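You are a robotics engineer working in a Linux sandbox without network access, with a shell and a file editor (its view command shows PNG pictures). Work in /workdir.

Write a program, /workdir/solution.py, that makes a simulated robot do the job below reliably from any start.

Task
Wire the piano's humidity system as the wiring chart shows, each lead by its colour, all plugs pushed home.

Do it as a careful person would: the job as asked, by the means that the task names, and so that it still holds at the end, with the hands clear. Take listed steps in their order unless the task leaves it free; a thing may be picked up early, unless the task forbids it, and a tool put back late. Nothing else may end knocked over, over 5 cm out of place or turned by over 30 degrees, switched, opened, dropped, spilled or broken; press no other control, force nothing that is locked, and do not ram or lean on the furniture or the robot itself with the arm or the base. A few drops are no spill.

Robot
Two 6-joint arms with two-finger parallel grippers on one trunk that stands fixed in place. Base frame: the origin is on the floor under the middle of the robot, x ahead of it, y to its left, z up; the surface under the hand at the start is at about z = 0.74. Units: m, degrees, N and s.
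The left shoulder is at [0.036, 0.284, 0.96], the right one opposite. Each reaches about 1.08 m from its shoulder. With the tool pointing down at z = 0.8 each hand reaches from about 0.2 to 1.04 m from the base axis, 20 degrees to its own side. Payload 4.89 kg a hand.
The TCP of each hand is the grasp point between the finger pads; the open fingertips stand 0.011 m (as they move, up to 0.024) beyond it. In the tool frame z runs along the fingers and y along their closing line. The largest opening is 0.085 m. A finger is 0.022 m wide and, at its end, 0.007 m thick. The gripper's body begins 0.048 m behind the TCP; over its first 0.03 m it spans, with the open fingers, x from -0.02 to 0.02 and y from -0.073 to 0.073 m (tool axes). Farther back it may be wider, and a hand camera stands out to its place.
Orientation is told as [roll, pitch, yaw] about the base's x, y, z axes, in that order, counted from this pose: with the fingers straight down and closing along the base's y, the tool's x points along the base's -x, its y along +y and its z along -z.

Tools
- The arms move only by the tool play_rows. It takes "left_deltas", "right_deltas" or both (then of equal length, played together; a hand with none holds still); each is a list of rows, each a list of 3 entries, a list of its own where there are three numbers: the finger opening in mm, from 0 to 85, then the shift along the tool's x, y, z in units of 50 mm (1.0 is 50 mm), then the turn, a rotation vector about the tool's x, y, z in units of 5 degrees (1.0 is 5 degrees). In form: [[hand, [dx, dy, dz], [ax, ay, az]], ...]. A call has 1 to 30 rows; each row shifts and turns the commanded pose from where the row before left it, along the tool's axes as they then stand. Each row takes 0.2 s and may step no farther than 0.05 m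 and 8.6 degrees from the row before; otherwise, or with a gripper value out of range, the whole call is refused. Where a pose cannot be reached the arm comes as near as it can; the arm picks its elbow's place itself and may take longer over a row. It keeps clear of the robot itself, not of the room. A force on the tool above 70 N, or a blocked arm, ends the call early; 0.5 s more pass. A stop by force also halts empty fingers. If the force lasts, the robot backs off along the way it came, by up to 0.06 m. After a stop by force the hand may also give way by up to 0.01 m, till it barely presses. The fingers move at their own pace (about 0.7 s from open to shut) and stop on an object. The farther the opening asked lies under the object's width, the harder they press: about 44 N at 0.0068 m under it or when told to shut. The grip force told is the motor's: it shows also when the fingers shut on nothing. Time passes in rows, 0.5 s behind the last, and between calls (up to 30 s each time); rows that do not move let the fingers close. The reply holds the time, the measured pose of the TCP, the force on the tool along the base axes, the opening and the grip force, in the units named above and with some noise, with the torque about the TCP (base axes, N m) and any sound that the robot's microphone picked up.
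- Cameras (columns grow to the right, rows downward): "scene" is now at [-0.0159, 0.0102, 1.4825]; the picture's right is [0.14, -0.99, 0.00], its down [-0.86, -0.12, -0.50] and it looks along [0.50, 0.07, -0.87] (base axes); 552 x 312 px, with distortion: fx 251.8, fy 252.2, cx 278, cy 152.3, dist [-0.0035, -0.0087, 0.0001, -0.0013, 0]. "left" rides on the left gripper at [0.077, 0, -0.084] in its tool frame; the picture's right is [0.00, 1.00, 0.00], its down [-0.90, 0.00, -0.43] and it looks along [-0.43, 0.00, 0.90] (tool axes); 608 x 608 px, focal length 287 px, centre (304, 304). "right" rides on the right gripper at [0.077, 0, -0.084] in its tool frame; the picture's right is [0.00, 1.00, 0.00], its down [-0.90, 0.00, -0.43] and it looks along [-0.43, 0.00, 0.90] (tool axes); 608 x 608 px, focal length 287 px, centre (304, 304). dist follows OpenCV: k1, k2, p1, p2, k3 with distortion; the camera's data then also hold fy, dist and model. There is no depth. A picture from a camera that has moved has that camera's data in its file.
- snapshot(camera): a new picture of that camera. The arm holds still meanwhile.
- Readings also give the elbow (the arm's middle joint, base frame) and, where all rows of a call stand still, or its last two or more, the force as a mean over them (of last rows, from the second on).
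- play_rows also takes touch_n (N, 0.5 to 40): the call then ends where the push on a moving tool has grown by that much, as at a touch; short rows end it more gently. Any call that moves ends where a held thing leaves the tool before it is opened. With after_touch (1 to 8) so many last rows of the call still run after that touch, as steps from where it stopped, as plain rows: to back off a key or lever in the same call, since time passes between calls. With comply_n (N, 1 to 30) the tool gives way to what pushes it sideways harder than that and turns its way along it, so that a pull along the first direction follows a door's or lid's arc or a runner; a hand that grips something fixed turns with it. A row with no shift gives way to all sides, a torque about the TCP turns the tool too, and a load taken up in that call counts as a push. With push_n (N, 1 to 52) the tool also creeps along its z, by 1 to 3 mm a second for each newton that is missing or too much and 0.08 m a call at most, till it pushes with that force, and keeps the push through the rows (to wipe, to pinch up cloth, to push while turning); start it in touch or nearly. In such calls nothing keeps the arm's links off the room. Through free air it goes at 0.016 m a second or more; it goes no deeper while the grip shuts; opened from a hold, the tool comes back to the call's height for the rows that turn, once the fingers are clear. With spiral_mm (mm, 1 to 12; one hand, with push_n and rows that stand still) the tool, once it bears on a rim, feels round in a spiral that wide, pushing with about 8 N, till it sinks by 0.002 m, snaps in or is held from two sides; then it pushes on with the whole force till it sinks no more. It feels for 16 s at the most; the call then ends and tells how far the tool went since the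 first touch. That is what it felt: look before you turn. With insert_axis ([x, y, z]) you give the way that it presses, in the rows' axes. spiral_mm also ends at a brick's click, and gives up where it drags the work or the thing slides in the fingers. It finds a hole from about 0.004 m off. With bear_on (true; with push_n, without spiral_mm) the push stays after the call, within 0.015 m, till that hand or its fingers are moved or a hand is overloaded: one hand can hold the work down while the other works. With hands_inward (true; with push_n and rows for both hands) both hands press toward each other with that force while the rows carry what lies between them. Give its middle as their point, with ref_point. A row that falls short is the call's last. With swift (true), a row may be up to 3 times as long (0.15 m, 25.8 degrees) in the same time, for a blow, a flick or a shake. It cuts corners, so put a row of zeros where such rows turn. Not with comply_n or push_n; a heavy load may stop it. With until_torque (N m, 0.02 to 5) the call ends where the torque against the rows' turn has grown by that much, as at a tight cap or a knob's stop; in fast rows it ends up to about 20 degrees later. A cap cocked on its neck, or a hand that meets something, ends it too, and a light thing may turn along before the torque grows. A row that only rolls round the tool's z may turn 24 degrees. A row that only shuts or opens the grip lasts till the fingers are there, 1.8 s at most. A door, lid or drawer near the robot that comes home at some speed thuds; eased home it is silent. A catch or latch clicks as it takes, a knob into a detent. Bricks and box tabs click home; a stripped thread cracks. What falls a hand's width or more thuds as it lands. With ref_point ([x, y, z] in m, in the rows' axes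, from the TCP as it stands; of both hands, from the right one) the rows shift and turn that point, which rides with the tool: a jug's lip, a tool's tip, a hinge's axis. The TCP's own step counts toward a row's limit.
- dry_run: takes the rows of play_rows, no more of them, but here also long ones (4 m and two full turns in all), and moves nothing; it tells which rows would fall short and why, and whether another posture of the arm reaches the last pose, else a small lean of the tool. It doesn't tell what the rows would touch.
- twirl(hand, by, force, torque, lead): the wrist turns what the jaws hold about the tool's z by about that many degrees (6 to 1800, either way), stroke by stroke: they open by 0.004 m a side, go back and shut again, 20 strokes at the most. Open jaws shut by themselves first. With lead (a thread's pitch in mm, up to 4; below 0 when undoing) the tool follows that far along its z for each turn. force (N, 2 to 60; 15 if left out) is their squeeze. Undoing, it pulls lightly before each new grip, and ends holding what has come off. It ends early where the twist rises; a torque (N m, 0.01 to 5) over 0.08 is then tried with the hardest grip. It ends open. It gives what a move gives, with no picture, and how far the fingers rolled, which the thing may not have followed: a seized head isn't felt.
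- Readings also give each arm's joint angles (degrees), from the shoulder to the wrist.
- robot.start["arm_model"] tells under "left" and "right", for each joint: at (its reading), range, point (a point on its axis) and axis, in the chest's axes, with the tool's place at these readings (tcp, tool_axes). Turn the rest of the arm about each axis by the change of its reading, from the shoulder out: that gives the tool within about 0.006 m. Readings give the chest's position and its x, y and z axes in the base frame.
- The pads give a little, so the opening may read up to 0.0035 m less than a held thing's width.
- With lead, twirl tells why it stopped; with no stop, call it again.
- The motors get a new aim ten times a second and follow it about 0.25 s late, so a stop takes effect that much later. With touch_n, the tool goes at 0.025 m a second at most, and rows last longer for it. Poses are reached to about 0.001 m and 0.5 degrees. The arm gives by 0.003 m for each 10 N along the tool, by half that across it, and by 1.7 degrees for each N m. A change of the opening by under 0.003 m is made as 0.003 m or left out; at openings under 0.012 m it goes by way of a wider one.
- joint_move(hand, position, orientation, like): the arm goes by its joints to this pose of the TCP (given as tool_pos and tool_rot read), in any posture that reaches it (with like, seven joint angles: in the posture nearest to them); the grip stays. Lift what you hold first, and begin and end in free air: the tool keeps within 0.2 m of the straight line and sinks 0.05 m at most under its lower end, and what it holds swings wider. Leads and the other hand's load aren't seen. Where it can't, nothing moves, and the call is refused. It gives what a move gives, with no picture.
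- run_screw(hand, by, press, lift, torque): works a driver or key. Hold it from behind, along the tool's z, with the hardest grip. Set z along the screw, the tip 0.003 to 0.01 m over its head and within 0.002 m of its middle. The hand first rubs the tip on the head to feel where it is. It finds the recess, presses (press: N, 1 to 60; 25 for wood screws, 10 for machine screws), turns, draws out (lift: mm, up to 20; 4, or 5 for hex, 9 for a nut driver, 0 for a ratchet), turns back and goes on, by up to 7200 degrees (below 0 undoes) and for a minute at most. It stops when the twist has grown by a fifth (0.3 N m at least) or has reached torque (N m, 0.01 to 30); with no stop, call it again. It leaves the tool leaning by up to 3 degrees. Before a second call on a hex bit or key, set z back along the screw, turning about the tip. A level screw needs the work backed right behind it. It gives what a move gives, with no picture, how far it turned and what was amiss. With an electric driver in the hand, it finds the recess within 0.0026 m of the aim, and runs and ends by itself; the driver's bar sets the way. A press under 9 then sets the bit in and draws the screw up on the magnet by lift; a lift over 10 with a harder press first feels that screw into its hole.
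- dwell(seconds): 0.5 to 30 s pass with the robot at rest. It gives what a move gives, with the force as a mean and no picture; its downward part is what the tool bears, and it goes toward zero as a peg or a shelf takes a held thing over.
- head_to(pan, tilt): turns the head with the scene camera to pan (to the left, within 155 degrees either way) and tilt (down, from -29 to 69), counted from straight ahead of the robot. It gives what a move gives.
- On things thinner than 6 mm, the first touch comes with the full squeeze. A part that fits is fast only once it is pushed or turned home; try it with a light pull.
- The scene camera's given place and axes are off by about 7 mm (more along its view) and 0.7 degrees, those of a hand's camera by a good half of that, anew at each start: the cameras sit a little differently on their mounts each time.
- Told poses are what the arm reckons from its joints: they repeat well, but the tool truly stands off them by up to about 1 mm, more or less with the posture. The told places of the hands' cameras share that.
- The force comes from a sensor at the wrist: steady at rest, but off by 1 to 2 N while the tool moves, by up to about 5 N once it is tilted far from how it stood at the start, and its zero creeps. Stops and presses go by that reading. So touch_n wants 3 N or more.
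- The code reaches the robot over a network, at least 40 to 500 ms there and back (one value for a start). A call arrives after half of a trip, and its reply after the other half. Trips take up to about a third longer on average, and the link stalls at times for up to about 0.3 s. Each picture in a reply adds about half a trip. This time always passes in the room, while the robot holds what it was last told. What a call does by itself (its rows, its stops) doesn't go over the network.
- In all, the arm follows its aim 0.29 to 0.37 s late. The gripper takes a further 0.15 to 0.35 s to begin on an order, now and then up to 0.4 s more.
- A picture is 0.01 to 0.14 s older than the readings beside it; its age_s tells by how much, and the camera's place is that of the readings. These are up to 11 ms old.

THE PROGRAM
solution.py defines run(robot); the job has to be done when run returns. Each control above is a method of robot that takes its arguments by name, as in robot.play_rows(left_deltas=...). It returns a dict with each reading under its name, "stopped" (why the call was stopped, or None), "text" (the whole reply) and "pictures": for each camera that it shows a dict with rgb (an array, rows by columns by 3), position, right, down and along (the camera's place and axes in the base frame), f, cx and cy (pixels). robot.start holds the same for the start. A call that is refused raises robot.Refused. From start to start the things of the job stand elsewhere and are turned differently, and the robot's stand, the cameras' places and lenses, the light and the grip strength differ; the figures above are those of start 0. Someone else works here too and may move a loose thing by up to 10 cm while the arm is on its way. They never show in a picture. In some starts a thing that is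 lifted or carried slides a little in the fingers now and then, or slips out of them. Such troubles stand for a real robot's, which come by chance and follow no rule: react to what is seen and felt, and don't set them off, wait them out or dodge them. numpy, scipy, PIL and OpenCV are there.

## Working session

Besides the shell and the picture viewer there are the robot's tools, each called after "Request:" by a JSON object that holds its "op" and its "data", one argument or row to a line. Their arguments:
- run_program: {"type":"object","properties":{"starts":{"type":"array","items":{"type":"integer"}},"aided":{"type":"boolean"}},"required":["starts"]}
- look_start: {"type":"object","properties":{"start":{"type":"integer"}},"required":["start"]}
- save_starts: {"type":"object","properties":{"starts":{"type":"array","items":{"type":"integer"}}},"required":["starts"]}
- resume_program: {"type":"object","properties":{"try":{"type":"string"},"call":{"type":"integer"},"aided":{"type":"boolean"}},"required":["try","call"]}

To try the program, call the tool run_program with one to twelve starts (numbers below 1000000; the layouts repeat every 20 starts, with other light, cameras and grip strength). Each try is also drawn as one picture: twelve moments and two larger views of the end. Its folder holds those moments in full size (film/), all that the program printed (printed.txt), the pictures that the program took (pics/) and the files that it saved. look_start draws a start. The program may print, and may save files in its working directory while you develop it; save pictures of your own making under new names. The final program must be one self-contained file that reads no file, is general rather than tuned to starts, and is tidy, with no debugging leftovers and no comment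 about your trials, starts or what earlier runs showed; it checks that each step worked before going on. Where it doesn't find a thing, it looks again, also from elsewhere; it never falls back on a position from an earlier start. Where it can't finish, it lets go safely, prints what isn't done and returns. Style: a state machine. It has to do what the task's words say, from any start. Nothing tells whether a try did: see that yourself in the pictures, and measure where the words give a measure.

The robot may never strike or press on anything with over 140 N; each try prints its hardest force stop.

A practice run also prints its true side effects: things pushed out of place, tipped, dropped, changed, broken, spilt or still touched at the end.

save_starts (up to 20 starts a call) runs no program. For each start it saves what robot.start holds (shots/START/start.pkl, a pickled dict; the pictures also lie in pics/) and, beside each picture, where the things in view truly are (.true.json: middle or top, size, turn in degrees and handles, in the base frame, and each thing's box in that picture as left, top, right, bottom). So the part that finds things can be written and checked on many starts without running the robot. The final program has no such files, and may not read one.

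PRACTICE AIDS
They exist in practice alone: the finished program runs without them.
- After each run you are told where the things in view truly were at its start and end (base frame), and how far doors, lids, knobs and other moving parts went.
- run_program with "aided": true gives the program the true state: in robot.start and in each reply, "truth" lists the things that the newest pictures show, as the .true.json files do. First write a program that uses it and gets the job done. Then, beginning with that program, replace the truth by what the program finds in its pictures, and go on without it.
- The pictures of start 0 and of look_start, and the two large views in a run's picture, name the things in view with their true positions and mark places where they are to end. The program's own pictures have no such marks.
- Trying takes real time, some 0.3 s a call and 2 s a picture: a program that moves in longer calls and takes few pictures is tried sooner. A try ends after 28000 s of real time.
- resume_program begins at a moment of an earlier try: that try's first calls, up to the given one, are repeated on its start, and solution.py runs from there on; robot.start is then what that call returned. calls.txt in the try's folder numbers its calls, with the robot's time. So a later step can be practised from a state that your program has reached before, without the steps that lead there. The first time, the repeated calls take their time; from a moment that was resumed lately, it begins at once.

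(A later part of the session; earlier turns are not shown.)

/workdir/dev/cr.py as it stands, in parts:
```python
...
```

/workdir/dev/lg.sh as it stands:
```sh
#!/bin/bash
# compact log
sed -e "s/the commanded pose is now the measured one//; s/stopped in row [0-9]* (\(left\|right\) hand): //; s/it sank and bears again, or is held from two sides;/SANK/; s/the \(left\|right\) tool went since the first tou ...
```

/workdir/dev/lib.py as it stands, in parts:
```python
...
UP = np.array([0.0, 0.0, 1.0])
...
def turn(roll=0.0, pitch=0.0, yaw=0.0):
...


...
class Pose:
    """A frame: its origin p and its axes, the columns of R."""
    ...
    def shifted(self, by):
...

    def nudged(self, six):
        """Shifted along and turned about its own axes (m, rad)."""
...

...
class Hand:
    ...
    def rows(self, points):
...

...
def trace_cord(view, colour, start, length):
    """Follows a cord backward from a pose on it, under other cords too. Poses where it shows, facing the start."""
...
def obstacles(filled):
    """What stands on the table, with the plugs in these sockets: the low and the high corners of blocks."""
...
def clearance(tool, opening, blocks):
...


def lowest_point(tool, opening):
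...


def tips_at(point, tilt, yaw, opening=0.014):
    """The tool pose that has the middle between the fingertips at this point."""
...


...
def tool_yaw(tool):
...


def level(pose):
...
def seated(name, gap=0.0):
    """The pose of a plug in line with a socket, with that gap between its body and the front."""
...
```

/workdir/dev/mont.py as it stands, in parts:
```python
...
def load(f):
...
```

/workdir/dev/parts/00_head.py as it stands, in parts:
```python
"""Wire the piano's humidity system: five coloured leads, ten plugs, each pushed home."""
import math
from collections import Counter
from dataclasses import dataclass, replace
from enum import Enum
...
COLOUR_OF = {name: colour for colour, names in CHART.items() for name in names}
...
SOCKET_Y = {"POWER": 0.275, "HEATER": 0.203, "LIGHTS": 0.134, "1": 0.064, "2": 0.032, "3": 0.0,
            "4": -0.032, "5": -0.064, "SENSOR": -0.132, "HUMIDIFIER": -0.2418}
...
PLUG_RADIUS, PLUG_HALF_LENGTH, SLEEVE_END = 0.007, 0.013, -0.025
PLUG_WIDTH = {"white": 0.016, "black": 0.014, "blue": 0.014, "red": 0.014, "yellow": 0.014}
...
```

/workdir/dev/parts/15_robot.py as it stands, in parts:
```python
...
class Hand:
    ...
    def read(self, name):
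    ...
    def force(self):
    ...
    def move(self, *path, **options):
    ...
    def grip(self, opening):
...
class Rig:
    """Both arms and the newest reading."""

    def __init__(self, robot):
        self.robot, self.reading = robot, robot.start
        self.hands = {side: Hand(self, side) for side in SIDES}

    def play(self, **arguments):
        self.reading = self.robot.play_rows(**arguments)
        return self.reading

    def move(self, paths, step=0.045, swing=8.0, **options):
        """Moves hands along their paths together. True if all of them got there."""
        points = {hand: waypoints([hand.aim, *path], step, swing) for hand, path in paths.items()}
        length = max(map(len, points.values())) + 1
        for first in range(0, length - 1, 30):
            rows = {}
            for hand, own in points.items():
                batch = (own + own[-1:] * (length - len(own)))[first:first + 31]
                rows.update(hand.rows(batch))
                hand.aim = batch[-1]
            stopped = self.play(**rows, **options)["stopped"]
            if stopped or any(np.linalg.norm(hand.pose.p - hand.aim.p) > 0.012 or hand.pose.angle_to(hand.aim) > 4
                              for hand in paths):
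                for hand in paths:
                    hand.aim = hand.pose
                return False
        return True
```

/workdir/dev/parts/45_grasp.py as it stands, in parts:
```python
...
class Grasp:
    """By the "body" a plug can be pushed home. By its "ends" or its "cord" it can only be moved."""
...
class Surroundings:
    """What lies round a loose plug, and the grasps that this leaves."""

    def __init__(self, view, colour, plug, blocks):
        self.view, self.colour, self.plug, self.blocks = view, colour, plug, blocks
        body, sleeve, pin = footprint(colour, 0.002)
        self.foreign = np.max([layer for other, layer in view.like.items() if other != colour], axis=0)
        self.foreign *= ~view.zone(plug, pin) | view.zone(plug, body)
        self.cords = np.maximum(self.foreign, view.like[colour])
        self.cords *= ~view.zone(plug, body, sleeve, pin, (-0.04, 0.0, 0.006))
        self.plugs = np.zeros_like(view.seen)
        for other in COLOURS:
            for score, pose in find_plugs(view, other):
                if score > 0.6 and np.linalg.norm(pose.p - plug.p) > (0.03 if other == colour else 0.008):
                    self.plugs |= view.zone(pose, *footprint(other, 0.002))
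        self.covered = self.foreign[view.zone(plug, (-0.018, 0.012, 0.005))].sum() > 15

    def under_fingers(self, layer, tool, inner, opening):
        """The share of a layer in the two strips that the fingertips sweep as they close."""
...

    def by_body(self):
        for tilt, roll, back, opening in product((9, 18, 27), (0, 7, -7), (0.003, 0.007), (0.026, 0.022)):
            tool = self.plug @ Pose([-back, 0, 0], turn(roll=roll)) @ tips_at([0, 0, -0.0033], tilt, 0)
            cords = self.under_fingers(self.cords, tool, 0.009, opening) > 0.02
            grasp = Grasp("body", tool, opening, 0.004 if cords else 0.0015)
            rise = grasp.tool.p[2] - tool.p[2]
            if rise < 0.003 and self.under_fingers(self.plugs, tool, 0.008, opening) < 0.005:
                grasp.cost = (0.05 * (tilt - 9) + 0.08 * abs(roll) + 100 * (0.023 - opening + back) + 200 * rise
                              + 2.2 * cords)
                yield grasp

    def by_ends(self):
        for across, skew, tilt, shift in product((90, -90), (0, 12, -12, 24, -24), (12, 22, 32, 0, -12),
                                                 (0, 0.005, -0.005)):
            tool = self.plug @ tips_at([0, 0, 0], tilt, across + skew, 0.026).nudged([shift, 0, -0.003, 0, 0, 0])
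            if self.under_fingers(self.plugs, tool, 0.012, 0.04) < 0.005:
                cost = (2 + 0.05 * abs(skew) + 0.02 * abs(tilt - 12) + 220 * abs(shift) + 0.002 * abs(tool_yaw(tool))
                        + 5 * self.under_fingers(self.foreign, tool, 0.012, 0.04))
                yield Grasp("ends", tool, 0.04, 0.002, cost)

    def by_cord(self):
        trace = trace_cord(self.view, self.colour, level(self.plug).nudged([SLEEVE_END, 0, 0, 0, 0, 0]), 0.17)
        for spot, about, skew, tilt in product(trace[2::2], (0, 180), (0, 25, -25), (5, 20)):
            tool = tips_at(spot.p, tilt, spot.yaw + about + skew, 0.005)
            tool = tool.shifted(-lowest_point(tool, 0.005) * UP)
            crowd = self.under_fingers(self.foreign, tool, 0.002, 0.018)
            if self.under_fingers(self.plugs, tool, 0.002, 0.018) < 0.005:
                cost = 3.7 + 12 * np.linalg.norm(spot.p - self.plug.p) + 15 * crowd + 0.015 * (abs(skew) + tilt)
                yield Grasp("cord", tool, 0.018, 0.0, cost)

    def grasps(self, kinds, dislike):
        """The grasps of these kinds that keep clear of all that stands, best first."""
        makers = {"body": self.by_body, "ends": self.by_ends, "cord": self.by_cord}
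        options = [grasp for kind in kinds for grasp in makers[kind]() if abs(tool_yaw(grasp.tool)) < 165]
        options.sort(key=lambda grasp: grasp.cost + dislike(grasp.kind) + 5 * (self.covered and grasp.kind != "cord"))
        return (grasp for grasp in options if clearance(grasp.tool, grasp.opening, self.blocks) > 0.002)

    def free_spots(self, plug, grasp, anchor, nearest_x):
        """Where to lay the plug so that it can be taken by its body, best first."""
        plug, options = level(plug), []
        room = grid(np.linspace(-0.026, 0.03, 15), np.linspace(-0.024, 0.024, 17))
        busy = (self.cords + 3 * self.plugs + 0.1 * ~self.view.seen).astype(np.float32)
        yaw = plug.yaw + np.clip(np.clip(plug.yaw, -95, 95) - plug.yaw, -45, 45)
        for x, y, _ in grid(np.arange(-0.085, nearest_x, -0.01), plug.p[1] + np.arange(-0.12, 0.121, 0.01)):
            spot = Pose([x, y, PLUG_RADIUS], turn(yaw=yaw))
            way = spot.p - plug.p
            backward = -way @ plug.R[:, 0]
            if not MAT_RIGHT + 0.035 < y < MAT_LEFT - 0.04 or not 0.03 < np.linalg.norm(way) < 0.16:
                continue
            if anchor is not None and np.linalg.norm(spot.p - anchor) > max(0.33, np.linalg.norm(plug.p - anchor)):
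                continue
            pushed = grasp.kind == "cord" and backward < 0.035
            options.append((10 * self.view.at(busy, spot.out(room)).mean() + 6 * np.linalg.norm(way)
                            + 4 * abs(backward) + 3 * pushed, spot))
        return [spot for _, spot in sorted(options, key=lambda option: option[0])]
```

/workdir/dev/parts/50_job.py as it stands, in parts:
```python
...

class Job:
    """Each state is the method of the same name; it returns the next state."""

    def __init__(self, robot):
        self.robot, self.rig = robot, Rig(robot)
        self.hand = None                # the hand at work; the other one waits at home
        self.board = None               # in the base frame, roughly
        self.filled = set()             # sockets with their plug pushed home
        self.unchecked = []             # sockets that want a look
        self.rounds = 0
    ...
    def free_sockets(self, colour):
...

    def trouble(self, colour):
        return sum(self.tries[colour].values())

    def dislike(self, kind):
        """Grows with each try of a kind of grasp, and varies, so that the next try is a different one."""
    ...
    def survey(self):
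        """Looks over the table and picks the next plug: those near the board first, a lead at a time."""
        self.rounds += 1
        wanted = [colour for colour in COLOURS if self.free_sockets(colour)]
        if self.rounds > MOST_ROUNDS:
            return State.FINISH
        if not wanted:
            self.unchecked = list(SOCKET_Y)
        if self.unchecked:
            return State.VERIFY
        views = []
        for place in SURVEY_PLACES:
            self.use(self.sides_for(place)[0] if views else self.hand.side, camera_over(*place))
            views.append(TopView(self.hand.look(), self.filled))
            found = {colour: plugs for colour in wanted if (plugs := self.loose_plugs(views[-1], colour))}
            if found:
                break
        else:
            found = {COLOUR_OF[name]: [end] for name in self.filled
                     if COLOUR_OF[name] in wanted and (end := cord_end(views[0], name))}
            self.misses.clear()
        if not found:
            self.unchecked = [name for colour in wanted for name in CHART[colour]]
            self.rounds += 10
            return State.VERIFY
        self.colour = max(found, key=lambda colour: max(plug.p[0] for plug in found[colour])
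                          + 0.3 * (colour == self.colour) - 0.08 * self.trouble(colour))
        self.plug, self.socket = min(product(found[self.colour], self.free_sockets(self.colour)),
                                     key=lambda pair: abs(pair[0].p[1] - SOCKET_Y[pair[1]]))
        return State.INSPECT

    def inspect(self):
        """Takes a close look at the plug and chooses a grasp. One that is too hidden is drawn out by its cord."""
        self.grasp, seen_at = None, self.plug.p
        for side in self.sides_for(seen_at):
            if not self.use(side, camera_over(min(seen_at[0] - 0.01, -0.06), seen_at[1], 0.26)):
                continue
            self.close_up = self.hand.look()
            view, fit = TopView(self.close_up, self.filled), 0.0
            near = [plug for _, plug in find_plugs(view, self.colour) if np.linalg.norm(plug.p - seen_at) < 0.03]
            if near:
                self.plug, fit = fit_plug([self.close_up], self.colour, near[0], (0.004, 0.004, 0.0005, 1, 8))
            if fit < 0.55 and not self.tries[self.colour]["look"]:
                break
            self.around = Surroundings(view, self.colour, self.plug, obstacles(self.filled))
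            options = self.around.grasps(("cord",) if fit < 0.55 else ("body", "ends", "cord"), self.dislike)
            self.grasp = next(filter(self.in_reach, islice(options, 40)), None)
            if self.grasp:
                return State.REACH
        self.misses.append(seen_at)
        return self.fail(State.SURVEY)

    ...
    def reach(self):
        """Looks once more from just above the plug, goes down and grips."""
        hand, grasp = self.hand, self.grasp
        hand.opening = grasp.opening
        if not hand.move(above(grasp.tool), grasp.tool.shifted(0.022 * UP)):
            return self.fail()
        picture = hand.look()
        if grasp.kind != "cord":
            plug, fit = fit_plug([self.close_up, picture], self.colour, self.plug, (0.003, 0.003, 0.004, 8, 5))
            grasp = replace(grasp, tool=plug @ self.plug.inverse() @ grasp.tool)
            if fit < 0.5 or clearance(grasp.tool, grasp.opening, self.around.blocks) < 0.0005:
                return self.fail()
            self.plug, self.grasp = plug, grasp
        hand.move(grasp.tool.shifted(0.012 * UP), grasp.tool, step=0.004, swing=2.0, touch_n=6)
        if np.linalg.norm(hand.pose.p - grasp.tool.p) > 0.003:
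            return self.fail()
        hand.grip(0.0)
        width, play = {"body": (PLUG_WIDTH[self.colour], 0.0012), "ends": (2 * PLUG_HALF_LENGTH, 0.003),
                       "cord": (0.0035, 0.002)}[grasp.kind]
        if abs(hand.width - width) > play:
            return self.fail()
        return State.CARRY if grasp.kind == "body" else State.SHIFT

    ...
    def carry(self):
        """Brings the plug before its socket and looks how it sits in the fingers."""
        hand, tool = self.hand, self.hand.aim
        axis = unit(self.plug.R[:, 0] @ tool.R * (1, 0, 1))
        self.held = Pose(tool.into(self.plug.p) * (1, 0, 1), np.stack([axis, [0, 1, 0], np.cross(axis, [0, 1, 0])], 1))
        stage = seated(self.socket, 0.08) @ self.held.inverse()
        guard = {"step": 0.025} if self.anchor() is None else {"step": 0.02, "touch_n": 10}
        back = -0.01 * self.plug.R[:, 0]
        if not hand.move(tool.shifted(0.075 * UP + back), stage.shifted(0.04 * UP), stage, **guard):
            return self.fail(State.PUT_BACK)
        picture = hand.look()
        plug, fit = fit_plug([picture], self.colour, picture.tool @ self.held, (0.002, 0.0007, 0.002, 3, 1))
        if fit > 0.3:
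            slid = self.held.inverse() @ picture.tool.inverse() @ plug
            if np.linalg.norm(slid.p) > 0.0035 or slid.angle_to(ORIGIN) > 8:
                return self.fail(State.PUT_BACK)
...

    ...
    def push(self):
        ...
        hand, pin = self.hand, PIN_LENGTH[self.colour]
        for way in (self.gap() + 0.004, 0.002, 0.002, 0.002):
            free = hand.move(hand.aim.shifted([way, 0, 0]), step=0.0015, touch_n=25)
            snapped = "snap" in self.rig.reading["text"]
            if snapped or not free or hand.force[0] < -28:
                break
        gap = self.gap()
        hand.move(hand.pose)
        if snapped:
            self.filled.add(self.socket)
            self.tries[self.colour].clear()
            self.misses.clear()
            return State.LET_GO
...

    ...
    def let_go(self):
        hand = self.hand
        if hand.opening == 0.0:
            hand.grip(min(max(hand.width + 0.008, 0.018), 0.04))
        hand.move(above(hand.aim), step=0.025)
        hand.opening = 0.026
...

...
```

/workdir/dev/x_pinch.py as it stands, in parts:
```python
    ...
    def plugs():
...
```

View /workdir/v/m.png

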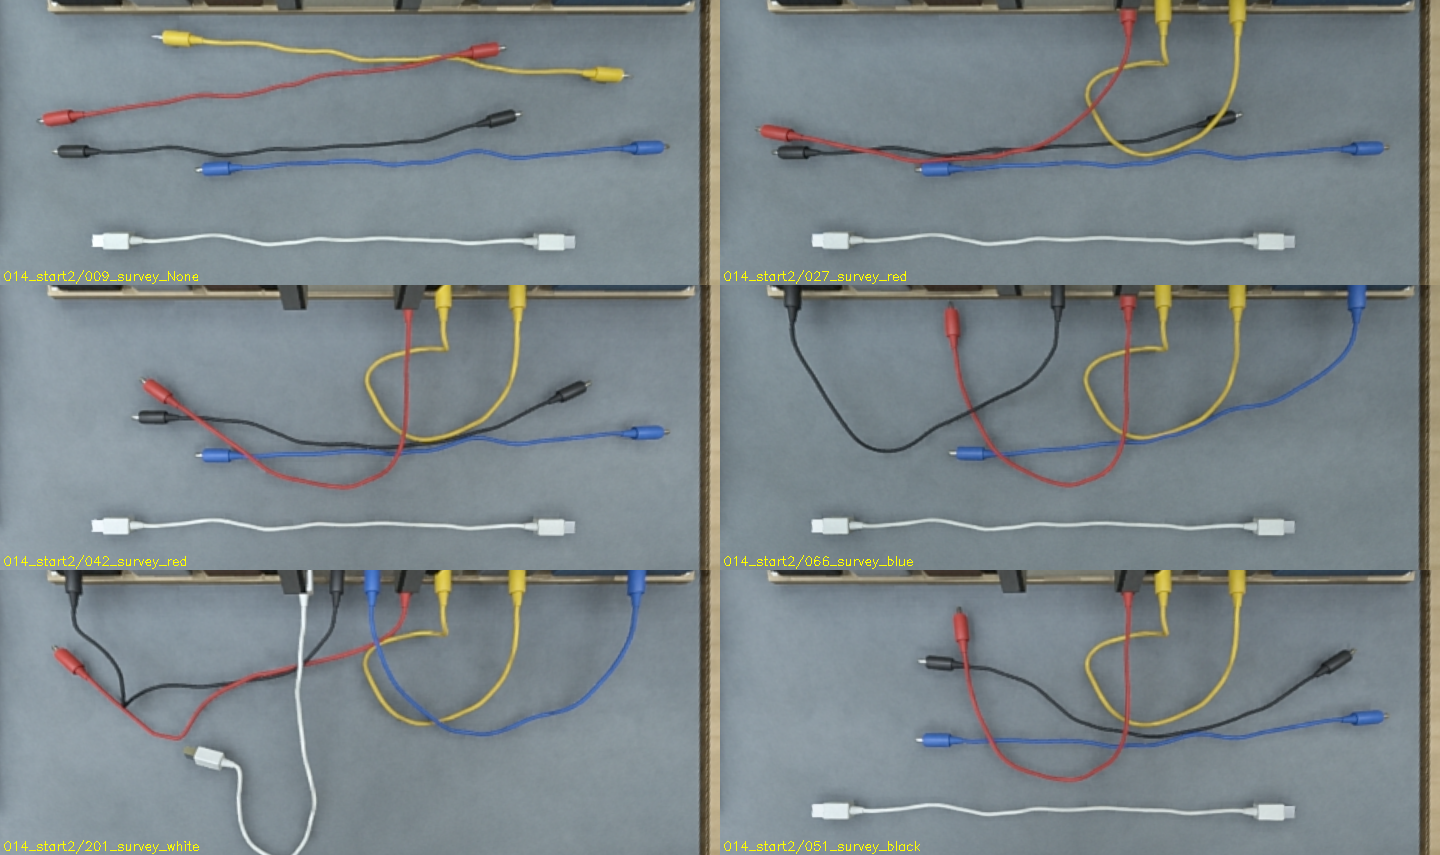

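```bash
cd /workdir; cat > dev/st.py <<'EOF'
import re,sys,glob,collections
# outcome of each attempt by kind of grasp
C=collections.defaultdict(collections.Counter); rows=[]
for f in sorted(sum([glob.glob(f'/workdir/runs/{int(r):03d}_start*/log.txt') for r in sys.argv[2:]],[])):
    run,start=re.search(r'(\d+)_start(\d+)',f).groups(); cur=None
    for l in open(f):
        m=re.search(r'survey => INSPECT (\w+) -> (\w+) \((\S+) (\S+) \S+ y(\S+)',l)
        if m: sv=m.groups()
        m=re.search(r'#(\d+)\] inspect => REACH (\w+) (\w+) op(\d+) cost (\S+) cov (\w+) low (\S+)',l)
        if m:
            k=m.group(3)
            if k=='body' and float(m.group(7))>=3.99: k='raised'
            cur=[f'{int(run)}:{start}:{m.group(1)}',k,sv,m.group(5),'ok']; rows.append(cur)
        m=re.search(r'FAIL in (\w+)',l)
        if m and cur and m.group(1)!='inspect' and cur[4]=='ok': cur[4]=m.group(1)
for r in rows: C[r[1]][r[4]]+=1
for k,v in C.items(): print(k,dict(v))
for r in rows:
    if r[1] in sys.argv[1].split(','): print(r[0],r[1],r[2][0],*r[2][2:],r[3],r[4],end=' | ')
EOF
python dev/st.py ends,cord,raised 13 14
```

```text
body {'ok': 133, 'carry': 3, 'push': 11, 'reach': 1}
ends {'ok': 64, 'reach': 22, 'shift': 5}
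raised {'ok': 18, 'reach': 7, 'push': 2}
cord {'ok': 23, 'shift': 3, 'reach': 2}
13:0:15 ends black -42.0 -71.0 -72 2.04 ok | 13:0:48 raised blue -176.0 102.0 90 0.32 ok | 13:1:25 cord red -107.0 -147.0 -84 5.83 ok | 13:1:38 raised blue -161.0 117.0 84 0.31 ok | 13:1:48 raised black -217.0 -59.0 -102 0.32 ok | 13:14:20 ends yellow -44.0 -235.0 -84 2.76 reach | 13:14:23 ends yellow -44.0 -235.0 -84 2.61 reach | 13:14:26 cord yellow -44.0 -235.0 -84 4.79 ok | 13:14:44 raised red -115.0 -130.0 -72 0.31 reach | 13:14:47 raised red -113.0 -127.0 -72 0.31 reach | 13:14:50 ends red -104.0 -126.0 -66 2.05 ok | 13:14:53 ends red -86.0 -97.0 -66 2.05 ok | 13:14:56 ends red -84.0 -68.0 -54 2.07 ok | 13:14:59 ends red -83.0 -98.0 -54 2.07 ok | 13:14:62 ends red -113.0 -86.0 -54 2.07 ok | 13:14:65 ends red -84.0 -79.0 -54 2.07 ok | 13:14:68 ends red -114.0 -89.0 -54 2.07 ok | 13:14:71 ends red -85.0 -80.0 -54 2.07 ok | 13:14:74 ends red -84.0 -111.0 -54 2.07 ok | 13:14:77 ends red -93.0 -79.0 -54 2.08 ok | 13:14:80 ends red -84.0 -111.0 -54 2.08 ok | 13:14:83 ends red -82.0 -78.0 -48 2.08 ok | 13:14:86 ends red -114.0 -89.0 -54 2.08 ok | 13:14:89 ends red -86.0 -79.0 -54 2.08 ok | 13:14:92 ends red -114.0 -91.0 -54 2.08 ok | 13:14:95 ends red -85.0 -91.0 -54 2.08 ok | 13:14:98 ends red -113.0 -82.0 -54 2.08 ok | 13:14:101 ends red -85.0 -92.0 -54 2.08 ok | 13:14:104 ends red -113.0 -83.0 -54 2.08 ok | 13:14:107 ends red -85.0 -92.0 -54 2.08 ok | 13:14:110 ends red -113.0 -84.0 -54 2.07 ok | 13:14:113 ends red -84.0 -93.0 -54 2.07 ok | 13:16:10 raised red -123.0 -108.0 -102 0.31 ok | 13:16:15 ends red -30.0 296.0 54 2.27 ok | 13:16:23 ends yellow -34.0 -259.0 -90 2.00 ok | 13:16:41 raised blue -174.0 109.0 96 0.32 ok | 13:4:10 ends blue -51.0 -196.0 -78 2.03 ok | 13:4:18 raised blue -136.0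 123.0 90 0.32 ok | 13:4:28 raised yellow -80.0 229.0 78 0.32 reach | 13:4:31 raised yellow -78.0 229.0 84 0.32 reach | 13:4:34 ends yellow -76.0 228.0 84 2.75 reach | 13:4:47 raised red -139.0 -165.0 -84 0.31 ok | 13:4:57 raised black -206.0 -65.0 -96 0.32 ok | 13:6:15 ends yellow -17.0 185.0 78 2.56 reach | 13:6:18 ends yellow -14.0 195.0 72 3.13 reach | 13:6:21 ends yellow -14.0 206.0 78 2.77 reach | 13:6:24 cord yellow -13.0 221.0 78 7.22 ok | 13:6:27 cord yellow -42.0 163.0 42 4.56 shift | 13:6:35 raised black -70.0 -69.0 -66 0.31 ok | 13:6:68 ends white -254.0 216.0 96 2.00 ok | 13:6:71 ends white -195.0 221.0 90 2.00 ok | 13:6:74 ends white -196.0 252.0 90 2.00 ok | 13:6:77 ends white -163.0 248.0 84 2.00 ok | 13:6:80 ends white -194.0 252.0 90 2.01 ok | 13:6:83 ends white -164.0 258.0 84 2.01 ok | 13:6:86 ends white -193.0 258.0 84 2.01 ok | 13:6:89 ends white -164.0 268.0 84 2.01 ok | 13:6:92 ends white -194.0 269.0 84 2.01 ok | 13:6:95 ends white -164.0 279.0 84 2.01 ok | 13:6:98 ends white -193.0 279.0 84 2.01 ok | 13:6:101 ends white -162.0 270.0 84 2.01 ok | 13:6:104 ends white -194.0 270.0 84 2.01 ok | 13:6:107 ends white -165.0 260.0 84 2.01 ok | 13:6:110 ends white -196.0 260.0 84 2.01 ok | 13:6:113 ends white -164.0 260.0 84 2.01 ok | 13:6:116 ends white -195.0 260.0 84 2.01 ok | 13:6:119 ends white -163.0 271.0 84 2.01 ok | 14:10:10 ends yellow -49.0 -186.0 -90 2.01 ok | 14:10:60 cord black -161.0 -70.0 -84 4.85 ok | 14:12:10 ends red -45.0 144.0 90 2.03 ok | 14:12:18 cord red -31.0 -138.0 -66 4.97 ok | 14:12:21 ends red -61.0 -87.0 -42 2.41 reach | 14:12:24 raised red -61.0 -85.0 -42 2.51 ok | 14:12:34 raised yellow -81.0 216.0 72 2.51 ok | 14:12:44 ends blue -171.0 104.0 90 2.05 ok | 14:12:57 ends black -206.0 -62.0 -96 2.06 ok | 14:13:10 ends red -20.0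 -82.0 -54 3.07 reach | 14:13:13 cord red -16.0 -83.0 -60 4.85 ok | 14:13:16 raised red -132.0 -117.0 -72 2.51 ok | 14:13:26 ends yellow -35.0 -202.0 -72 2.06 ok | 14:13:34 cord yellow -39.0 189.0 60 4.37 ok | 14:13:47 raised blue -153.0 114.0 90 2.51 ok | 14:13:57 ends black -200.0 -65.0 -96 2.04 shift | 14:14:20 ends yellow -44.0 -235.0 -84 3.22 reach | 14:14:23 cord yellow -40.0 -241.0 -84 4.97 ok | 14:14:41 ends black -198.0 -65.0 -96 2.08 ok | 14:14:54 cord red -119.0 -136.0 -78 4.25 ok | 14:17:15 ends blue -44.0 112.0 66 2.56 ok | 14:17:33 ends yellow -151.0 -144.0 -108 2.25 reach | 14:17:36 raised yellow -148.0 -135.0 -108 2.51 ok | 14:19:25 cord black -178.0 -87.0 -102 5.81 shift | 14:19:33 ends red -116.0 233.0 84 2.09 ok | 14:19:41 cord red -118.0 -152.0 -84 5.95 reach | 14:19:44 cord red -118.0 -152.0 -84 5.97 reach | 14:19:47 raised red -118.0 -151.0 -84 2.52 reach | 14:19:50 ends red -116.0 -152.0 -84 2.72 reach | 14:19:53 ends red -114.0 -146.0 -90 2.07 ok | 14:19:66 raised blue -147.0 133.0 108 2.51 ok | 14:2:15 ends yellow -29.0 190.0 90 2.00 ok | 14:2:18 raised yellow -109.0 153.0 120 2.52 ok | 14:2:28 ends red -122.0 315.0 78 3.18 reach | 14:2:31 ends red -126.0 307.0 78 3.74 shift | 14:2:34 cord red -126.0 298.0 78 5.11 ok | 14:2:37 cord red -103.0 259.0 72 5.24 ok | 14:2:40 ends red -97.0 215.0 66 3.47 reach | 14:2:43 ends black -122.0 216.0 90 2.65 shift | 14:2:46 ends black -122.0 214.0 90 3.17 reach | 14:2:49 cord black -115.0 206.0 90 4.55 ok | 14:2:67 ends blue -158.0 121.0 84 2.44 ok | 14:2:93 cord red -29.0 141.0 12 5.58 ok | 14:2:122 cord white -30.0 148.0 18 4.20 shift | 14:2:127 cord white -75.0 230.0 48 4.93 ok | 14:2:130 ends white -80.0 201.0 42 2.63 ok | 14:2:133 raised white -81.0 169.0 36 2.51 reach | 14:2:136 ends white -79.0 168.0 30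 2.54 reach | 14:2:144 ends white -80.0 170.0 30 2.91 reach | 14:2:152 ends white -80.0 172.0 30 2.77 ok | 14:2:155 raised white -143.0 267.0 84 2.51 push | 14:2:160 raised white -140.0 266.0 78 2.91 push | 14:2:165 cord white -137.0 267.0 78 4.33 ok | 14:2:188 ends white -183.0 200.0 78 2.06 reach | 14:2:191 ends white -182.0 199.0 78 2.09 reach | 14:2:194 cord white -181.0 198.0 78 4.38 ok | 14:6:15 ends yellow -18.0 185.0 78 3.94 reach | 14:6:18 ends yellow -14.0 195.0 72 3.61 reach | 14:6:21 cord yellow -14.0 204.0 78 5.91 ok | 14:6:24 cord yellow -51.0 148.0 36 4.49 ok | 14:6:27 cord yellow -106.0 136.0 48 4.49 ok | 14:6:35 ends black -67.0 -69.0 -66 2.47 ok | 14:6:58 ends blue -169.0 116.0 96 2.51 shift | 14:6:61 raised blue -166.0 115.0 96 2.51 reach | 14:6:64 ends blue -160.0 126.0 96 2.83 ok | 14:6:67 raised blue -194.0 90.0 114 2.52 ok | 14:6:72 ends white -253.0 222.0 90 3.26 reach | 14:6:75 cord white -248.0 227.0 102 4.73 ok | 14:6:78 ends white -198.0 201.0 96 2.84 shift | 14:6:81 cord white -189.0 194.0 96 4.49 ok | 14:8:10 ends yellow -39.0 -161.0 -84 2.01 ok | 14:8:28 cord red -125.0 -152.0 -78 4.28 ok | 14:8:41 ends blue -166.0 100.0 78 2.16 ok | 14:8:54 ends black -174.0 -74.0 -90 2.33 ok | 14:9:10 ends blue -43.0 -175.0 -90 2.03 ok | 14:9:18 ends blue -74.0 109.0 66 2.22 reach | 14:9:21 raised blue -69.0 115.0 66 2.52 ok | 14:9:41 cord red -123.0 -151.0 -78 4.25 ok | 14:9:54 ends black -194.0 -68.0 -96 2.50 ok | 
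```

```bash
cd /workdir; dev/lg.sh runs/014_start2/log.txt 130 | tail -n +200 | grep  "reach => CARRY\|push =>\|carry =>" | awk '{print}' | sed -e 's/left body//; s/cost.*low/low/; s/ F \[.*//' | tr '\n' ';' | cut -c1-3000; python dev/cr.py 5 300 14:2:107:40 14:2:108:90 14:2:109:90 14:2:110:90 14:2:118:90 14:2:119:90 14:2:156:90 14:2:157:90 14:2:77:90 14:2:76:90
```

```text
[814s c397 #110] push => LET_GO  gap 5.4 w13.9;[849s c420 #118] reach => CARRY  op26 low 3.4 w16.5 off [0.2 0.1 0.7];[857s c422 #119] carry => INSERT  w16.5;[867s c428 #120] push => PUT_BACK  gap 27.5 w15.9;[1008s c503 #140] reach => CARRY  op26 low 6.2 w15.7 off [ 0.3 -0.4  0.3];[1014s c505 #141] carry => INSERT  w15.7;[1024s c511 #142] push => PUT_BACK  gap 27.8 w15.1;[1068s c531 #148] reach => CARRY  op26 low 6.8 w15.7 off [0.  0.1 0.1];[1075s c533 #149] carry => INSERT  w15.7;[1085s c539 #150] push => PUT_BACK  gap 27.2 w15.1;[1142s c565 #156] reach => CARRY  op26 low 7.8 w16.5 off [-0.2 -0.   0.8];[1153s c567 #157] carry => INSERT  w15.1;[1163s c573 #158] push => PUT_BACK  gap 27.0 w15.1;[1196s c585 #161] reach => CARRY  op26 low 8.3 w15.9 off [ 0.4 -0.4  0.8];[1206s c587 #162] carry => INSERT  w15.1;[1216s c593 #163] push => PUT_BACK  gap 29.0 w14.8;[1273s c618 #169] reach => CARRY  op26 low 6.5 w14.8 off [ 0.8 -0.6  0.7];[1283s c620 #170] carry => INSERT  w14.8;[1293s c626 #171] push => PUT_BACK  gap 26.8 w13.9;[1325s c638 #174] reach => CARRY  op26 low 6.1 w15.1 off [0.2 0.  0.8];[1335s c640 #175] carry => INSERT  w14.8;[1345s c646 #176] push => PUT_BACK  gap 27.4 w14.5;[1378s c658 #179] reach => CARRY  op26 low 6.6 w14.8 off [-0.3 -1.   0.2];[1388s c660 #180] carry => INSERT  w14.5;[1398s c666 #181] push => PUT_BACK  gap 27.1 w14.5;[1430s c678 #184] reach => CARRY  op26 low 4.9 w15.9 off [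 0.6 -0.8  1.1];[1439s c680 #185] carry => INSERT  w15.1;[1449s c686 #186] push => PUT_BACK  gap 29.3 w14.8;[1535s c729 #198] reach => CARRY  op26 low 5.7 w14.8 off [ 0.8 -0.4  0.3];[1544s c731 #199] carry => INSERT  w14.5;[1554s c737 #200] push => PUT_BACK  gap 27.2 w13.9;[1586s c749 #203] reach => CARRY  op22 low 5.5 w15.7 off [ 1.1 -0.1  0.8];[1595s c751 #204] carry => INSERT  w14.8;[1605s c757 #205] push => PUT_BACK  gap 26.7 w14.5;
```

View /workdir/v/m.png

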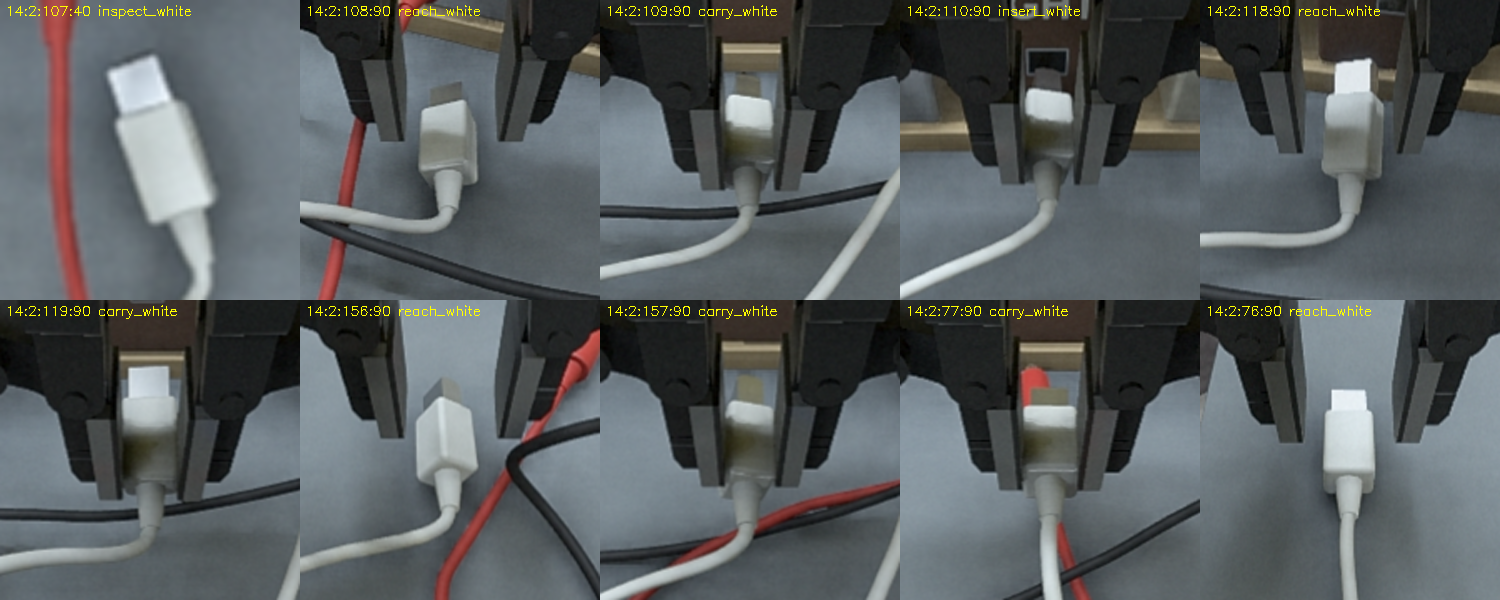

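```bash
cd /workdir; python - <<'EOF'
import re
def sub(f,a,b,n=1):
    s=open(f).read(); assert s.count(a)>=1,(f,a); 
    if n==1: assert s.count(a)==1,(f,a,s.count(a))
    open(f,'w').write(s.replace(a,b))
R='dev/parts/15_robot.py'; G='dev/parts/45_grasp.py'; J='dev/parts/50_job.py'
sub(R,'''    """Both arms and the newest reading."""''','''    """Both arms, the newest reading and the sounds that were heard."""''')
sub(R,'''        self.robot, self.reading = robot, robot.start
''','''        self.robot, self.reading, self.sounds = robot, robot.start, Counter()
''')
sub(R,'''        self.reading = self.robot.play_rows(**arguments)
''','''        self.reading = self.robot.play_rows(**arguments)
        for line in self.reading["text"].splitlines():
            if line.startswith("heard"):
                self.sounds.update(re.findall(r"\\w+", line))
''')
sub('dev/parts/00_head.py','import math\n','import math\nimport re\n')
sub(G,'''    def __init__(self, view, colour, plug, blocks):
        self.view, self.colour, self.plug, self.blocks = view, colour, plug, blocks
''','''    def __init__(self, view, colour, plug, filled):
        self.view, self.colour, self.plug, self.blocks = view, colour, plug, obstacles(filled)
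''')
sub(G,'''        self.plugs = np.zeros_like(view.seen)
''','''        self.hanging = np.zeros_like(self.cords)
        for name in filled:
            near = np.linalg.norm(view.points - seated(name).p, axis=-1) < 0.125
            layer = self.cords if COLOUR_OF[name] == colour else self.foreign
            self.hanging = np.maximum(self.hanging, near * np.minimum(layer, view.like[COLOUR_OF[name]]))
        self.plugs = np.zeros_like(view.seen)
''')
s=open(G).read()
a=s.index('    def by_body(self):'); b=s.index('    def free_spots(')
s=s[:a]+'''    def by_body(self):
        slack = (0.022 - PLUG_WIDTH[self.colour]) / 2 - 0.0015
        for tilt, roll, back, (opening, aside) in product((9, 18, 27), (0, 7, -7), (0.003, 0.007),
                                                          ((0.026, 0), (0.022, 0), (0.022, slack), (0.022, -slack))):
            tool = self.plug @ Pose([-back, aside, 0], turn(roll=roll)) @ tips_at([0, 0, -0.0033], tilt, 0)
            cords = self.under_fingers(self.cords, tool, 0.007, opening) > 0.02
            grasp = Grasp("body", tool, opening, 0.004 if cords else 0.0015)
            rise = grasp.tool.p[2] - tool.p[2]
            if rise < 0.003 and self.under_fingers(self.plugs, tool, 0.008, opening) < 0.005:
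                grasp.cost = (0.05 * (tilt - 9) + 0.08 * abs(roll) + 100 * (0.023 - opening + back) + 200 * rise
                              + 0.3 * bool(aside) + 3.3 * cords + self.snag(tool, 0.0, opening))
                yield grasp

    def by_ends(self):
        for across, skew, tilt, shift in product((90, -90), (0, 12, -12, 24, -24), (12, 22, 32, 0, -12),
                                                 (0, 0.005, -0.005)):
            tool = self.plug @ tips_at([0, 0, 0], tilt, across + skew, 0.026).nudged([shift, 0, -0.003, 0, 0, 0])
            if self.under_fingers(self.plugs, tool, 0.012, 0.04) < 0.005:
                cost = (4 + (self.colour == "white") + 0.05 * abs(skew) + 0.04 * abs(tilt - 12) + 220 * abs(shift)
                        + 0.002 * abs(tool_yaw(tool)) + 5 * self.under_fingers(self.foreign, tool, 0.012, 0.04)
                        + self.snag(tool, 0.0, 0.04))
                yield Grasp("ends", tool, 0.04, 0.002, cost)

    def by_cord(self):
        trace = trace_cord(self.view, self.colour, level(self.plug).nudged([SLEEVE_END, 0, 0, 0, 0, 0]), 0.17)
        for spot, about, skew, tilt in product(trace[1:6] + trace[6::2], (0, 180), (0, 25, -25), (5, 20)):
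            tool = tips_at(spot.p, tilt, spot.yaw + about + skew, 0.005)
            tool = tool.shifted(-lowest_point(tool, 0.005) * UP)
            way = np.linalg.norm(spot.p - self.plug.p)
            if way > 0.033 and self.under_fingers(self.plugs, tool, 0.002, 0.018) < 0.005:
                cost = (2.3 + 12 * way + 30 * max(0.0, way - 0.06) + 0.015 * (abs(skew) + tilt)
                        + 15 * self.under_fingers(self.foreign, tool, 0.002, 0.018) + self.snag(tool, 0.007, 0.018))
                yield Grasp("cord", tool, 0.018, 0.0, cost)

    def grasps(self, kinds, dislike):
        """The grasps of these kinds that keep clear of all that stands, best first."""
        makers = {"body": self.by_body, "ends": self.by_ends, "cord": self.by_cord}
        options = [grasp for kind in kinds for grasp in makers[kind]() if abs(tool_yaw(grasp.tool)) < 165]
        options.sort(key=lambda grasp: grasp.cost + dislike(grasp.kind) + 5 * (self.covered and grasp.kind != "cord"))
        return (grasp for grasp in options if clearance(grasp.tool, grasp.opening, self.blocks) > 0.002)

'''+s[b:]
s=s.replace('''    def by_body(self):''','''    def snag(self, tool, inner, opening):
        """The cost of having a cord that hangs from a seated plug between or under the fingers."""
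        return min(8.0, 100 * self.under_fingers(self.hanging, tool, inner, opening))

    def by_body(self):''')
open(G,'w').write(s)
sub(J,'Surroundings(view, self.colour, self.plug, obstacles(self.filled))','Surroundings(view, self.colour, self.plug, self.filled)')
sub(J,'''        self.colour = max(found, key=lambda colour: max(plug.p[0] for plug in found[colour])
                          + 0.3 * (colour == self.colour) - 0.08 * self.trouble(colour))
        self.plug, self.socket = min(product(found[self.colour], self.free_sockets(self.colour)),
                                     key=lambda pair: abs(pair[0].p[1] - SOCKET_Y[pair[1]]))
''','''        self.colour = max(found, key=lambda colour: self.urgency(colour, found[colour]))
        self.plug, self.socket = min(pair_up(found[self.colour], self.free_sockets(self.colour)),
                                     key=lambda pair: abs(pair[0].p[1] - SOCKET_Y[pair[1]]))
''')
sub(J,'''    def trouble(self, colour):
        return sum(self.tries[colour].values())
''','''    def urgency(self, colour, plugs):
        """A lead that is begun comes first, then the one nearest to the board; one that gives trouble waits."""
        return (max(plug.p[0] for plug in plugs) + 0.3 * (len(self.free_sockets(colour)) == 1)
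                + 0.15 * (colour == self.colour) - 0.05 * sum(self.tries[colour].values()))
''')
sub(J,'''class Job:
''','''def pair_up(plugs, sockets):
    """The lead's left plug goes to its left socket, so that the cord doesn't cross itself."""
    sockets = sorted(sockets, key=SOCKET_Y.get)
    if len(plugs) < len(sockets):
        return [(plugs[0], sockets[int(plugs[0].yaw > 0)])]
    return zip(sorted(plugs, key=lambda plug: plug.p[1]), sockets)


class Job:
''')
sub(J,'''        if not wanted:
            self.unchecked = list(SOCKET_Y)
''','''        if self.rig.sounds.pop("pop", 0) or not wanted:
            self.unchecked = [name for name in SOCKET_Y if name in self.filled or name in self.unchecked]
''')
sub(J,'''        hand.grip(0.0)
        width, play = {"body": (PLUG_WIDTH[self.colour], 0.0012), "ends": (2 * PLUG_HALF_LENGTH, 0.003),
                       "cord": (0.0035, 0.002)}[grasp.kind]
        if abs(hand.width - width) > play:
''','''        order, width, play = {"body": (0.0, PLUG_WIDTH[self.colour], 0.0012), "cord": (0.0, 0.0035, 0.002),
                              "ends": (0.023, 2 * PLUG_HALF_LENGTH + 0.001, 0.0025)}[grasp.kind]
        hand.grip(order)
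        if abs(hand.width - width) > play:
''')
sub(J,'''        if hand.opening == 0.0:
            hand.grip(min(max(hand.width + 0.008, 0.018), 0.04))
''','''        if hand.opening < hand.width + 0.001:
            hand.grip(min(max(hand.width + 0.008, 0.018), 0.04))
''')
sub(J,'{"step": 0.02, "touch_n": 10}','{"step": 0.02, "touch_n": 7}')
sub(J,'''        for way in (self.gap() + 0.004, 0.002, 0.002, 0.002):
            free = hand.move(hand.aim.shifted([way, 0, 0]), step=0.0015, touch_n=25)
            snapped = "snap" in self.rig.reading["text"]
            if snapped or not free or hand.force[0] < -28:
                break
        gap = self.gap()
        hand.move(hand.pose)
        if snapped:
            self.filled.add(self.socket)
            self.tries[self.colour].clear()
''','''        sounds = self.rig.sounds
        sounds["snap"] = 0
        for way in (self.gap() + 0.004, 0.002, 0.002, 0.002):
            free = hand.move(hand.aim.shifted([way, 0, 0]), step=0.0015, touch_n=25)
            if sounds["snap"] or not free or hand.force[0] < -28:
                break
        gap = self.gap()
        hand.move(hand.pose)
        if sounds["snap"]:
            self.filled.add(self.socket)
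            for colour, tries in self.tries.items():
                tries.update({kind: -count * (1 if colour == self.colour else 0.5) for kind, count in tries.items()})
''')
EOF
grep -n "heard" -r runs/014_start17/calls.txt | head -3; ls runs/014_start17 | grep -v pkl; grep -n -B3 -A8 "FAIL in push" runs/014_start17/log.txt | cut -c1-330
```

```text
calls.txt
film
film.png
log.txt
pics
printed.txt
solution.py
123-   socket [ 0.   0.6 -0.5]
124-[435s c226 #64] insert => PUSH  (cpu 0.0)
125-   ! 439.1 ["stopped in row 15 (right hand): the force on the tool changed by as much as was asked; the commanded pose now lies on the row's line, as far along as the tool got"] (array([1.4, 0. , 0.1]), 0.016)
126:   FAIL in push line 1112 white body
127-[440s c228 #64] push => LET_GO  gap 0.8 w16.0 F [2.3 0.3 0.2] at [-21.  65.  62.] (cpu 0.0)
128-[443s c230 #64] let_go => SURVEY  (cpu 0.0)
129-[443s c230 #64] survey => VERIFY white -> 1 (-247.5 -183.2 6.1 y-106 p-0.9) (cpu 0.0)
130-   check 1 (-0.9 0.5 -1.5 y-0 p-1.5) [0.69, 0.69, 0.69]
131-[460s c236 #66] verify => SURVEY  (cpu 0.2)
132-[460s c236 #66] survey => VERIFY white -> 1 (-247.5 -183.2 6.1 y-106 p-0.9) (cpu 0.0)
133-   check POWER (1.9 0.2 -0.2 y0 p0.7) [0.89, 0.84, 0.62]
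134-   check HEATER (-0.4 -0.1 0.2 y1 p1.7) [1.0, 1.0, 0.54]
```

```bash
cd /workdir; python - <<'EOF'
import pickle,glob,numpy as np
for s in (17,19,13,6):
    fs=sorted(glob.glob(f'runs/014_start{s}/*verify*.pkl'))
    seen={}
    for f in fs:
        d=pickle.load(open(f,'rb'))
        t=d['truth']
        items=t if isinstance(t,list) else (t.get('things') if isinstance(t,dict) and 'things' in t else t)
        if s==17 and f==fs[0]: print(str(t)[:500])
        for it in (items if isinstance(items,list) else []):
            if 'plug' in it.get('name',''):
                p=it.get('middle') or it.get('top'); seen[(it['name'],round(p[1],2))]=p
    print(s,'board',d['board'][0].round(4),{k[0][:3]:0 for k in []}, sorted([(k[0][:3],round((v[0]-d['board'][0][0])*1000,1),round((v[1]-d['board'][0][1])*1000)) for k,v in seen.items()],key=lambda r:-r[2]))
EOF
grep -h "check [1L]" runs/014_*/log.txt | head -30; grep -h "push => " runs/014_*/log.txt | awk '{print $8}' | tr '\n' ' '
```

```text
[{'name': 'black lead', 'centre': [0.475, 0.108, 0.762], 'corners': [[0.452, 0.181, 0.753], [0.469, 0.018, 0.762], [0.549, -0.013, 0.783], [0.549, 0.23, 0.783]], 'top_z': 0.784}, {'name': 'black plug', 'centre': [0.571, 0.23, 0.782], 'size': [0.014, 0.014, 0.048], 'yaw': -90.0, 'tilt': 89, 'foot_top_z': [0.774, 0.791]}, {'name': 'black plug', 'centre': [0.57, -0.013, 0.783], 'size': [0.014, 0.014, 0.048], 'yaw': -91.0, 'tilt': 88, 'foot_top_z': [0.773, 0.793]}, {'name': 'red lead', 'centre': [0.
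   check LIGHTS (0.9 -0.0 0.0 y-0 p0.8) [0.92, 0.92, 0.57]
   check 1 (0.9 0.1 -0.0 y-1 p1.3) [0.73, 0.73, 0.38]
   check LIGHTS (0.8 -0.4 -0.5 y-0 p0.4) [0.72, 0.72, 0.7]
   check 1 (-0.0 -0.1 0.4 y-0 p1.0) [1.0, 1.0, 0.64]
   check LIGHTS (0.9 -0.2 -0.4 y-0 p-0.5) [0.7, 0.69, 0.41]
   check 1 (0.3 0.2 -0.1 y-0 p0.7) [0.8, 0.8, 0.8]
   check LIGHTS (1.0 0.1 -0.3 y-0 p-0.0) [0.89, 0.89, 0.48]
   check 1 (0.3 0.1 -0.3 y-0 p0.2) [1.0, 1.0, 0.69]
   check 1 (-0.9 0.5 -1.5 y-0 p-1.5) [0.69, 0.69, 0.69]
   check LIGHTS (-0.0 -0.1 -0.3 y-0 p-0.4) [0.96, 0.96, 0.65]
   check 1 (-0.9 0.4 -1.3 y-1 p-1.9) [0.65, 0.65, 0.65]
   check LIGHTS (0.4 -0.0 -0.0 y-0 p0.0) [0.96, 0.96, 0.63]
   check 1 (0.2 0.4 0.9 y-0 p2.8) [0.96, 0.96, 0.64]
   check LIGHTS None [0.02, 0.0, 0.0]
   check 1 (0.8 0.8 0.1 y-1 p1.0) [0.69, 0.69, 0.36]
   check LIGHTS None [0.12, 0.06, 0.0]
   check LIGHTS (0.8 -0.1 0.9 y-0 p1.5) [0.98, 0.98, 0.65]
   check 1 (0.3 0.3 0.9 y-0 p1.2) [0.71, 0.71, 0.69]
   check LIGHTS (0.4 -0.1 0.4 y-0 p0.4) [0.96, 0.96, 0.85]
   check 1 (0.5 0.2 0.6 y-0 p1.2) [0.94, 0.94, 0.64]
   check LIGHTS (0.1 -0.1 -0.2 y-0 p0.2) [0.94, 0.92, 0.59]
   check 1 (0.5 0.2 0.7 y-0 p1.1) [0.98, 0.98, 0.62]
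-0.8 -0.4 -0.7 -0.5 -0.3 -1.0 -0.4 -1.0 -1.7 -1.0 -0.0 -1.0 -0.2 -0.4 -0.5 -0.2 0.2 0.1 -0.8 -0.1 -0.1 -1.1 -0.4 -0.4 -1.4 -0.4 -0.5 -0.3 -3.1 -0.3 -0.6 -1.7 -1.1 -0.7 -1.3 -0.3 -0.6 -0.7 -1.7 -0.2 -1.3 -0.4 -0.1 -1.1 -0.6 -0.4 -0.8 -0.5 -0.6 0.8 -0.5 -1.9 -0.6 -0.7 -0.2 -0.5 -0.7 -0.8 -1.0 -0.9 -0.9 -0.3 -0.8 0.2 -0.2 -0.6 -0.8 -1.4 -1.2 -0.2 5.4 27.5 27.8 27.2 27.0 29.0 26.8 27.4 27.1 29.3 27.2 26.7 -1.1 -0.8 -0.5 -0.4 -0.4 -0.3 -0.8 -1.3 -1.3 -0.7 -1.2 -0.3 -0.8 -0.7 -1.0 -1.2 -0.3 -0.2 -0.4 -0.3 -0.3 -0.1 -0.3 -1.0 -0.6 -0.1 -0.9 -0.3 -1.3 -1.0 Traceback (most recent call last):
  File "<stdin>", line 12, in <module>
TypeError: 'NoneType' object is not subscriptable
```

```bash
cd /workdir; python - <<'EOF'
import pickle,glob,numpy as np
for s in (17,19,13,6):
    fs=sorted(glob.glob(f'runs/014_start{s}/*verify*.pkl'))
    seen={}
    for f in fs:
        d=pickle.load(open(f,'rb'))
        for it in d['truth']:
            if 'plug' in it['name']:
                p=it['centre']; seen[(it['name'],round(p[1],2))]=p+[it['tilt']]
    print(s,'board',d['board'][0].round(4), sorted([(k[0][:3],round((v[0]-d['board'][0][0])*1000,1),round((v[1]-d['board'][0][1])*1000),v[2],v[3]) for k,v in seen.items() if k[0][0]=='w'],key=lambda r:-r[2]))
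EOF
sed -n 112,127p runs/014_start17/log.txt | cut -c1-200; tail -n 30 runs/014_start17/calls.txt | head -12 | cut -c1-200
```

```text
17 board [ 0.5855 -0.0435  0.7418] [('whi', np.float64(-14.5), 133, 0.782, 91), ('whi', np.float64(-14.5), 63, 0.781, 92)]
19 board [0.5355 0.0553 0.7399] [('whi', np.float64(-13.5), 134, 0.782, 91), ('whi', np.float64(-13.5), 64, 0.783, 88)]
13 board [ 0.5327 -0.0949  0.7409] [('whi', np.float64(-10.7), 134, 0.781, 92), ('whi', np.float64(-10.7), 64, 0.782, 90)]
6 board [ 0.5313 -0.0452  0.7397] [('whi', np.float64(-9.3), 134, 0.782, 89), ('whi', np.float64(-9.3), 64, 0.782, 90)]
   socket [ 0.  -0.1 -0.1]
[388s c207 #59] insert => PUSH  (cpu 0.0)
[393s c209 #59] push => LET_GO  gap -0.6 w16.0 F [2.4 0.6 0.5] at [-21. 133.  62.] (cpu 0.0)
[396s c211 #59] let_go => SURVEY  (cpu 0.0)
[398s c213 #60] survey => INSPECT white -> 1 (-250.0 -186.0 7.0 y-108 p-0.0) (cpu 0.5)
   fit #61 (-247.4 -183.7 7.0 y-106 p0.0) q1.00 d (-0.5 0.5 -0.0 y2 p0.0)
[406s c217 #61] inspect => REACH right body op26 cost 0.00 cov False low 2.4 (cpu 1.4)
   fit #62 (-247.5 -183.2 6.1 y-106 p-0.9) q1.00 d (-0.5 -0.3 -0.8 y0 p-0.9)
[415s c221 #62] reach => CARRY right body op26 cost 0.00 cov False low 1.5 w16.0 off [ 0.7 -0.4  0.2] F [-0.5 -0.7  0.6] (cpu 0.1)
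   fit #63 (-92.4 63.3 42.6 y-0 p1.3) q0.56 d (0.8 0.1 -0.2 y-0 p1.2)
[432s c223 #63] carry => INSERT  w16.0 F [ 0.  -0.3  0. ] at [-100.   63.   64.] (cpu 0.1)
   socket [ 0.   0.6 -0.5]
[435s c226 #64] insert => PUSH  (cpu 0.0)
   ! 439.1 ["stopped in row 15 (right hand): the force on the tool changed by as much as was asked; the commanded pose now lies on the row's line, as far along as the tool got"] (array([1.4, 0. , 0.1]
   FAIL in push line 1112 white body
[440s c228 #64] push => LET_GO  gap 0.8 w16.0 F [2.3 0.3 0.2] at [-21.  65.  62.] (cpu 0.0)
223 431.9 s snapshot
224 433.6 s play_rows
225 433.7 s snapshot
226 435.2 s play_rows
227 439.1 s play_rows
228 440.1 s play_rows
229 441.4 s play_rows
230 443.1 s play_rows
231 447.4 s play_rows
232 451.4 s play_rows
233 451.5 s snapshot
234 455.6 s play_rows
```

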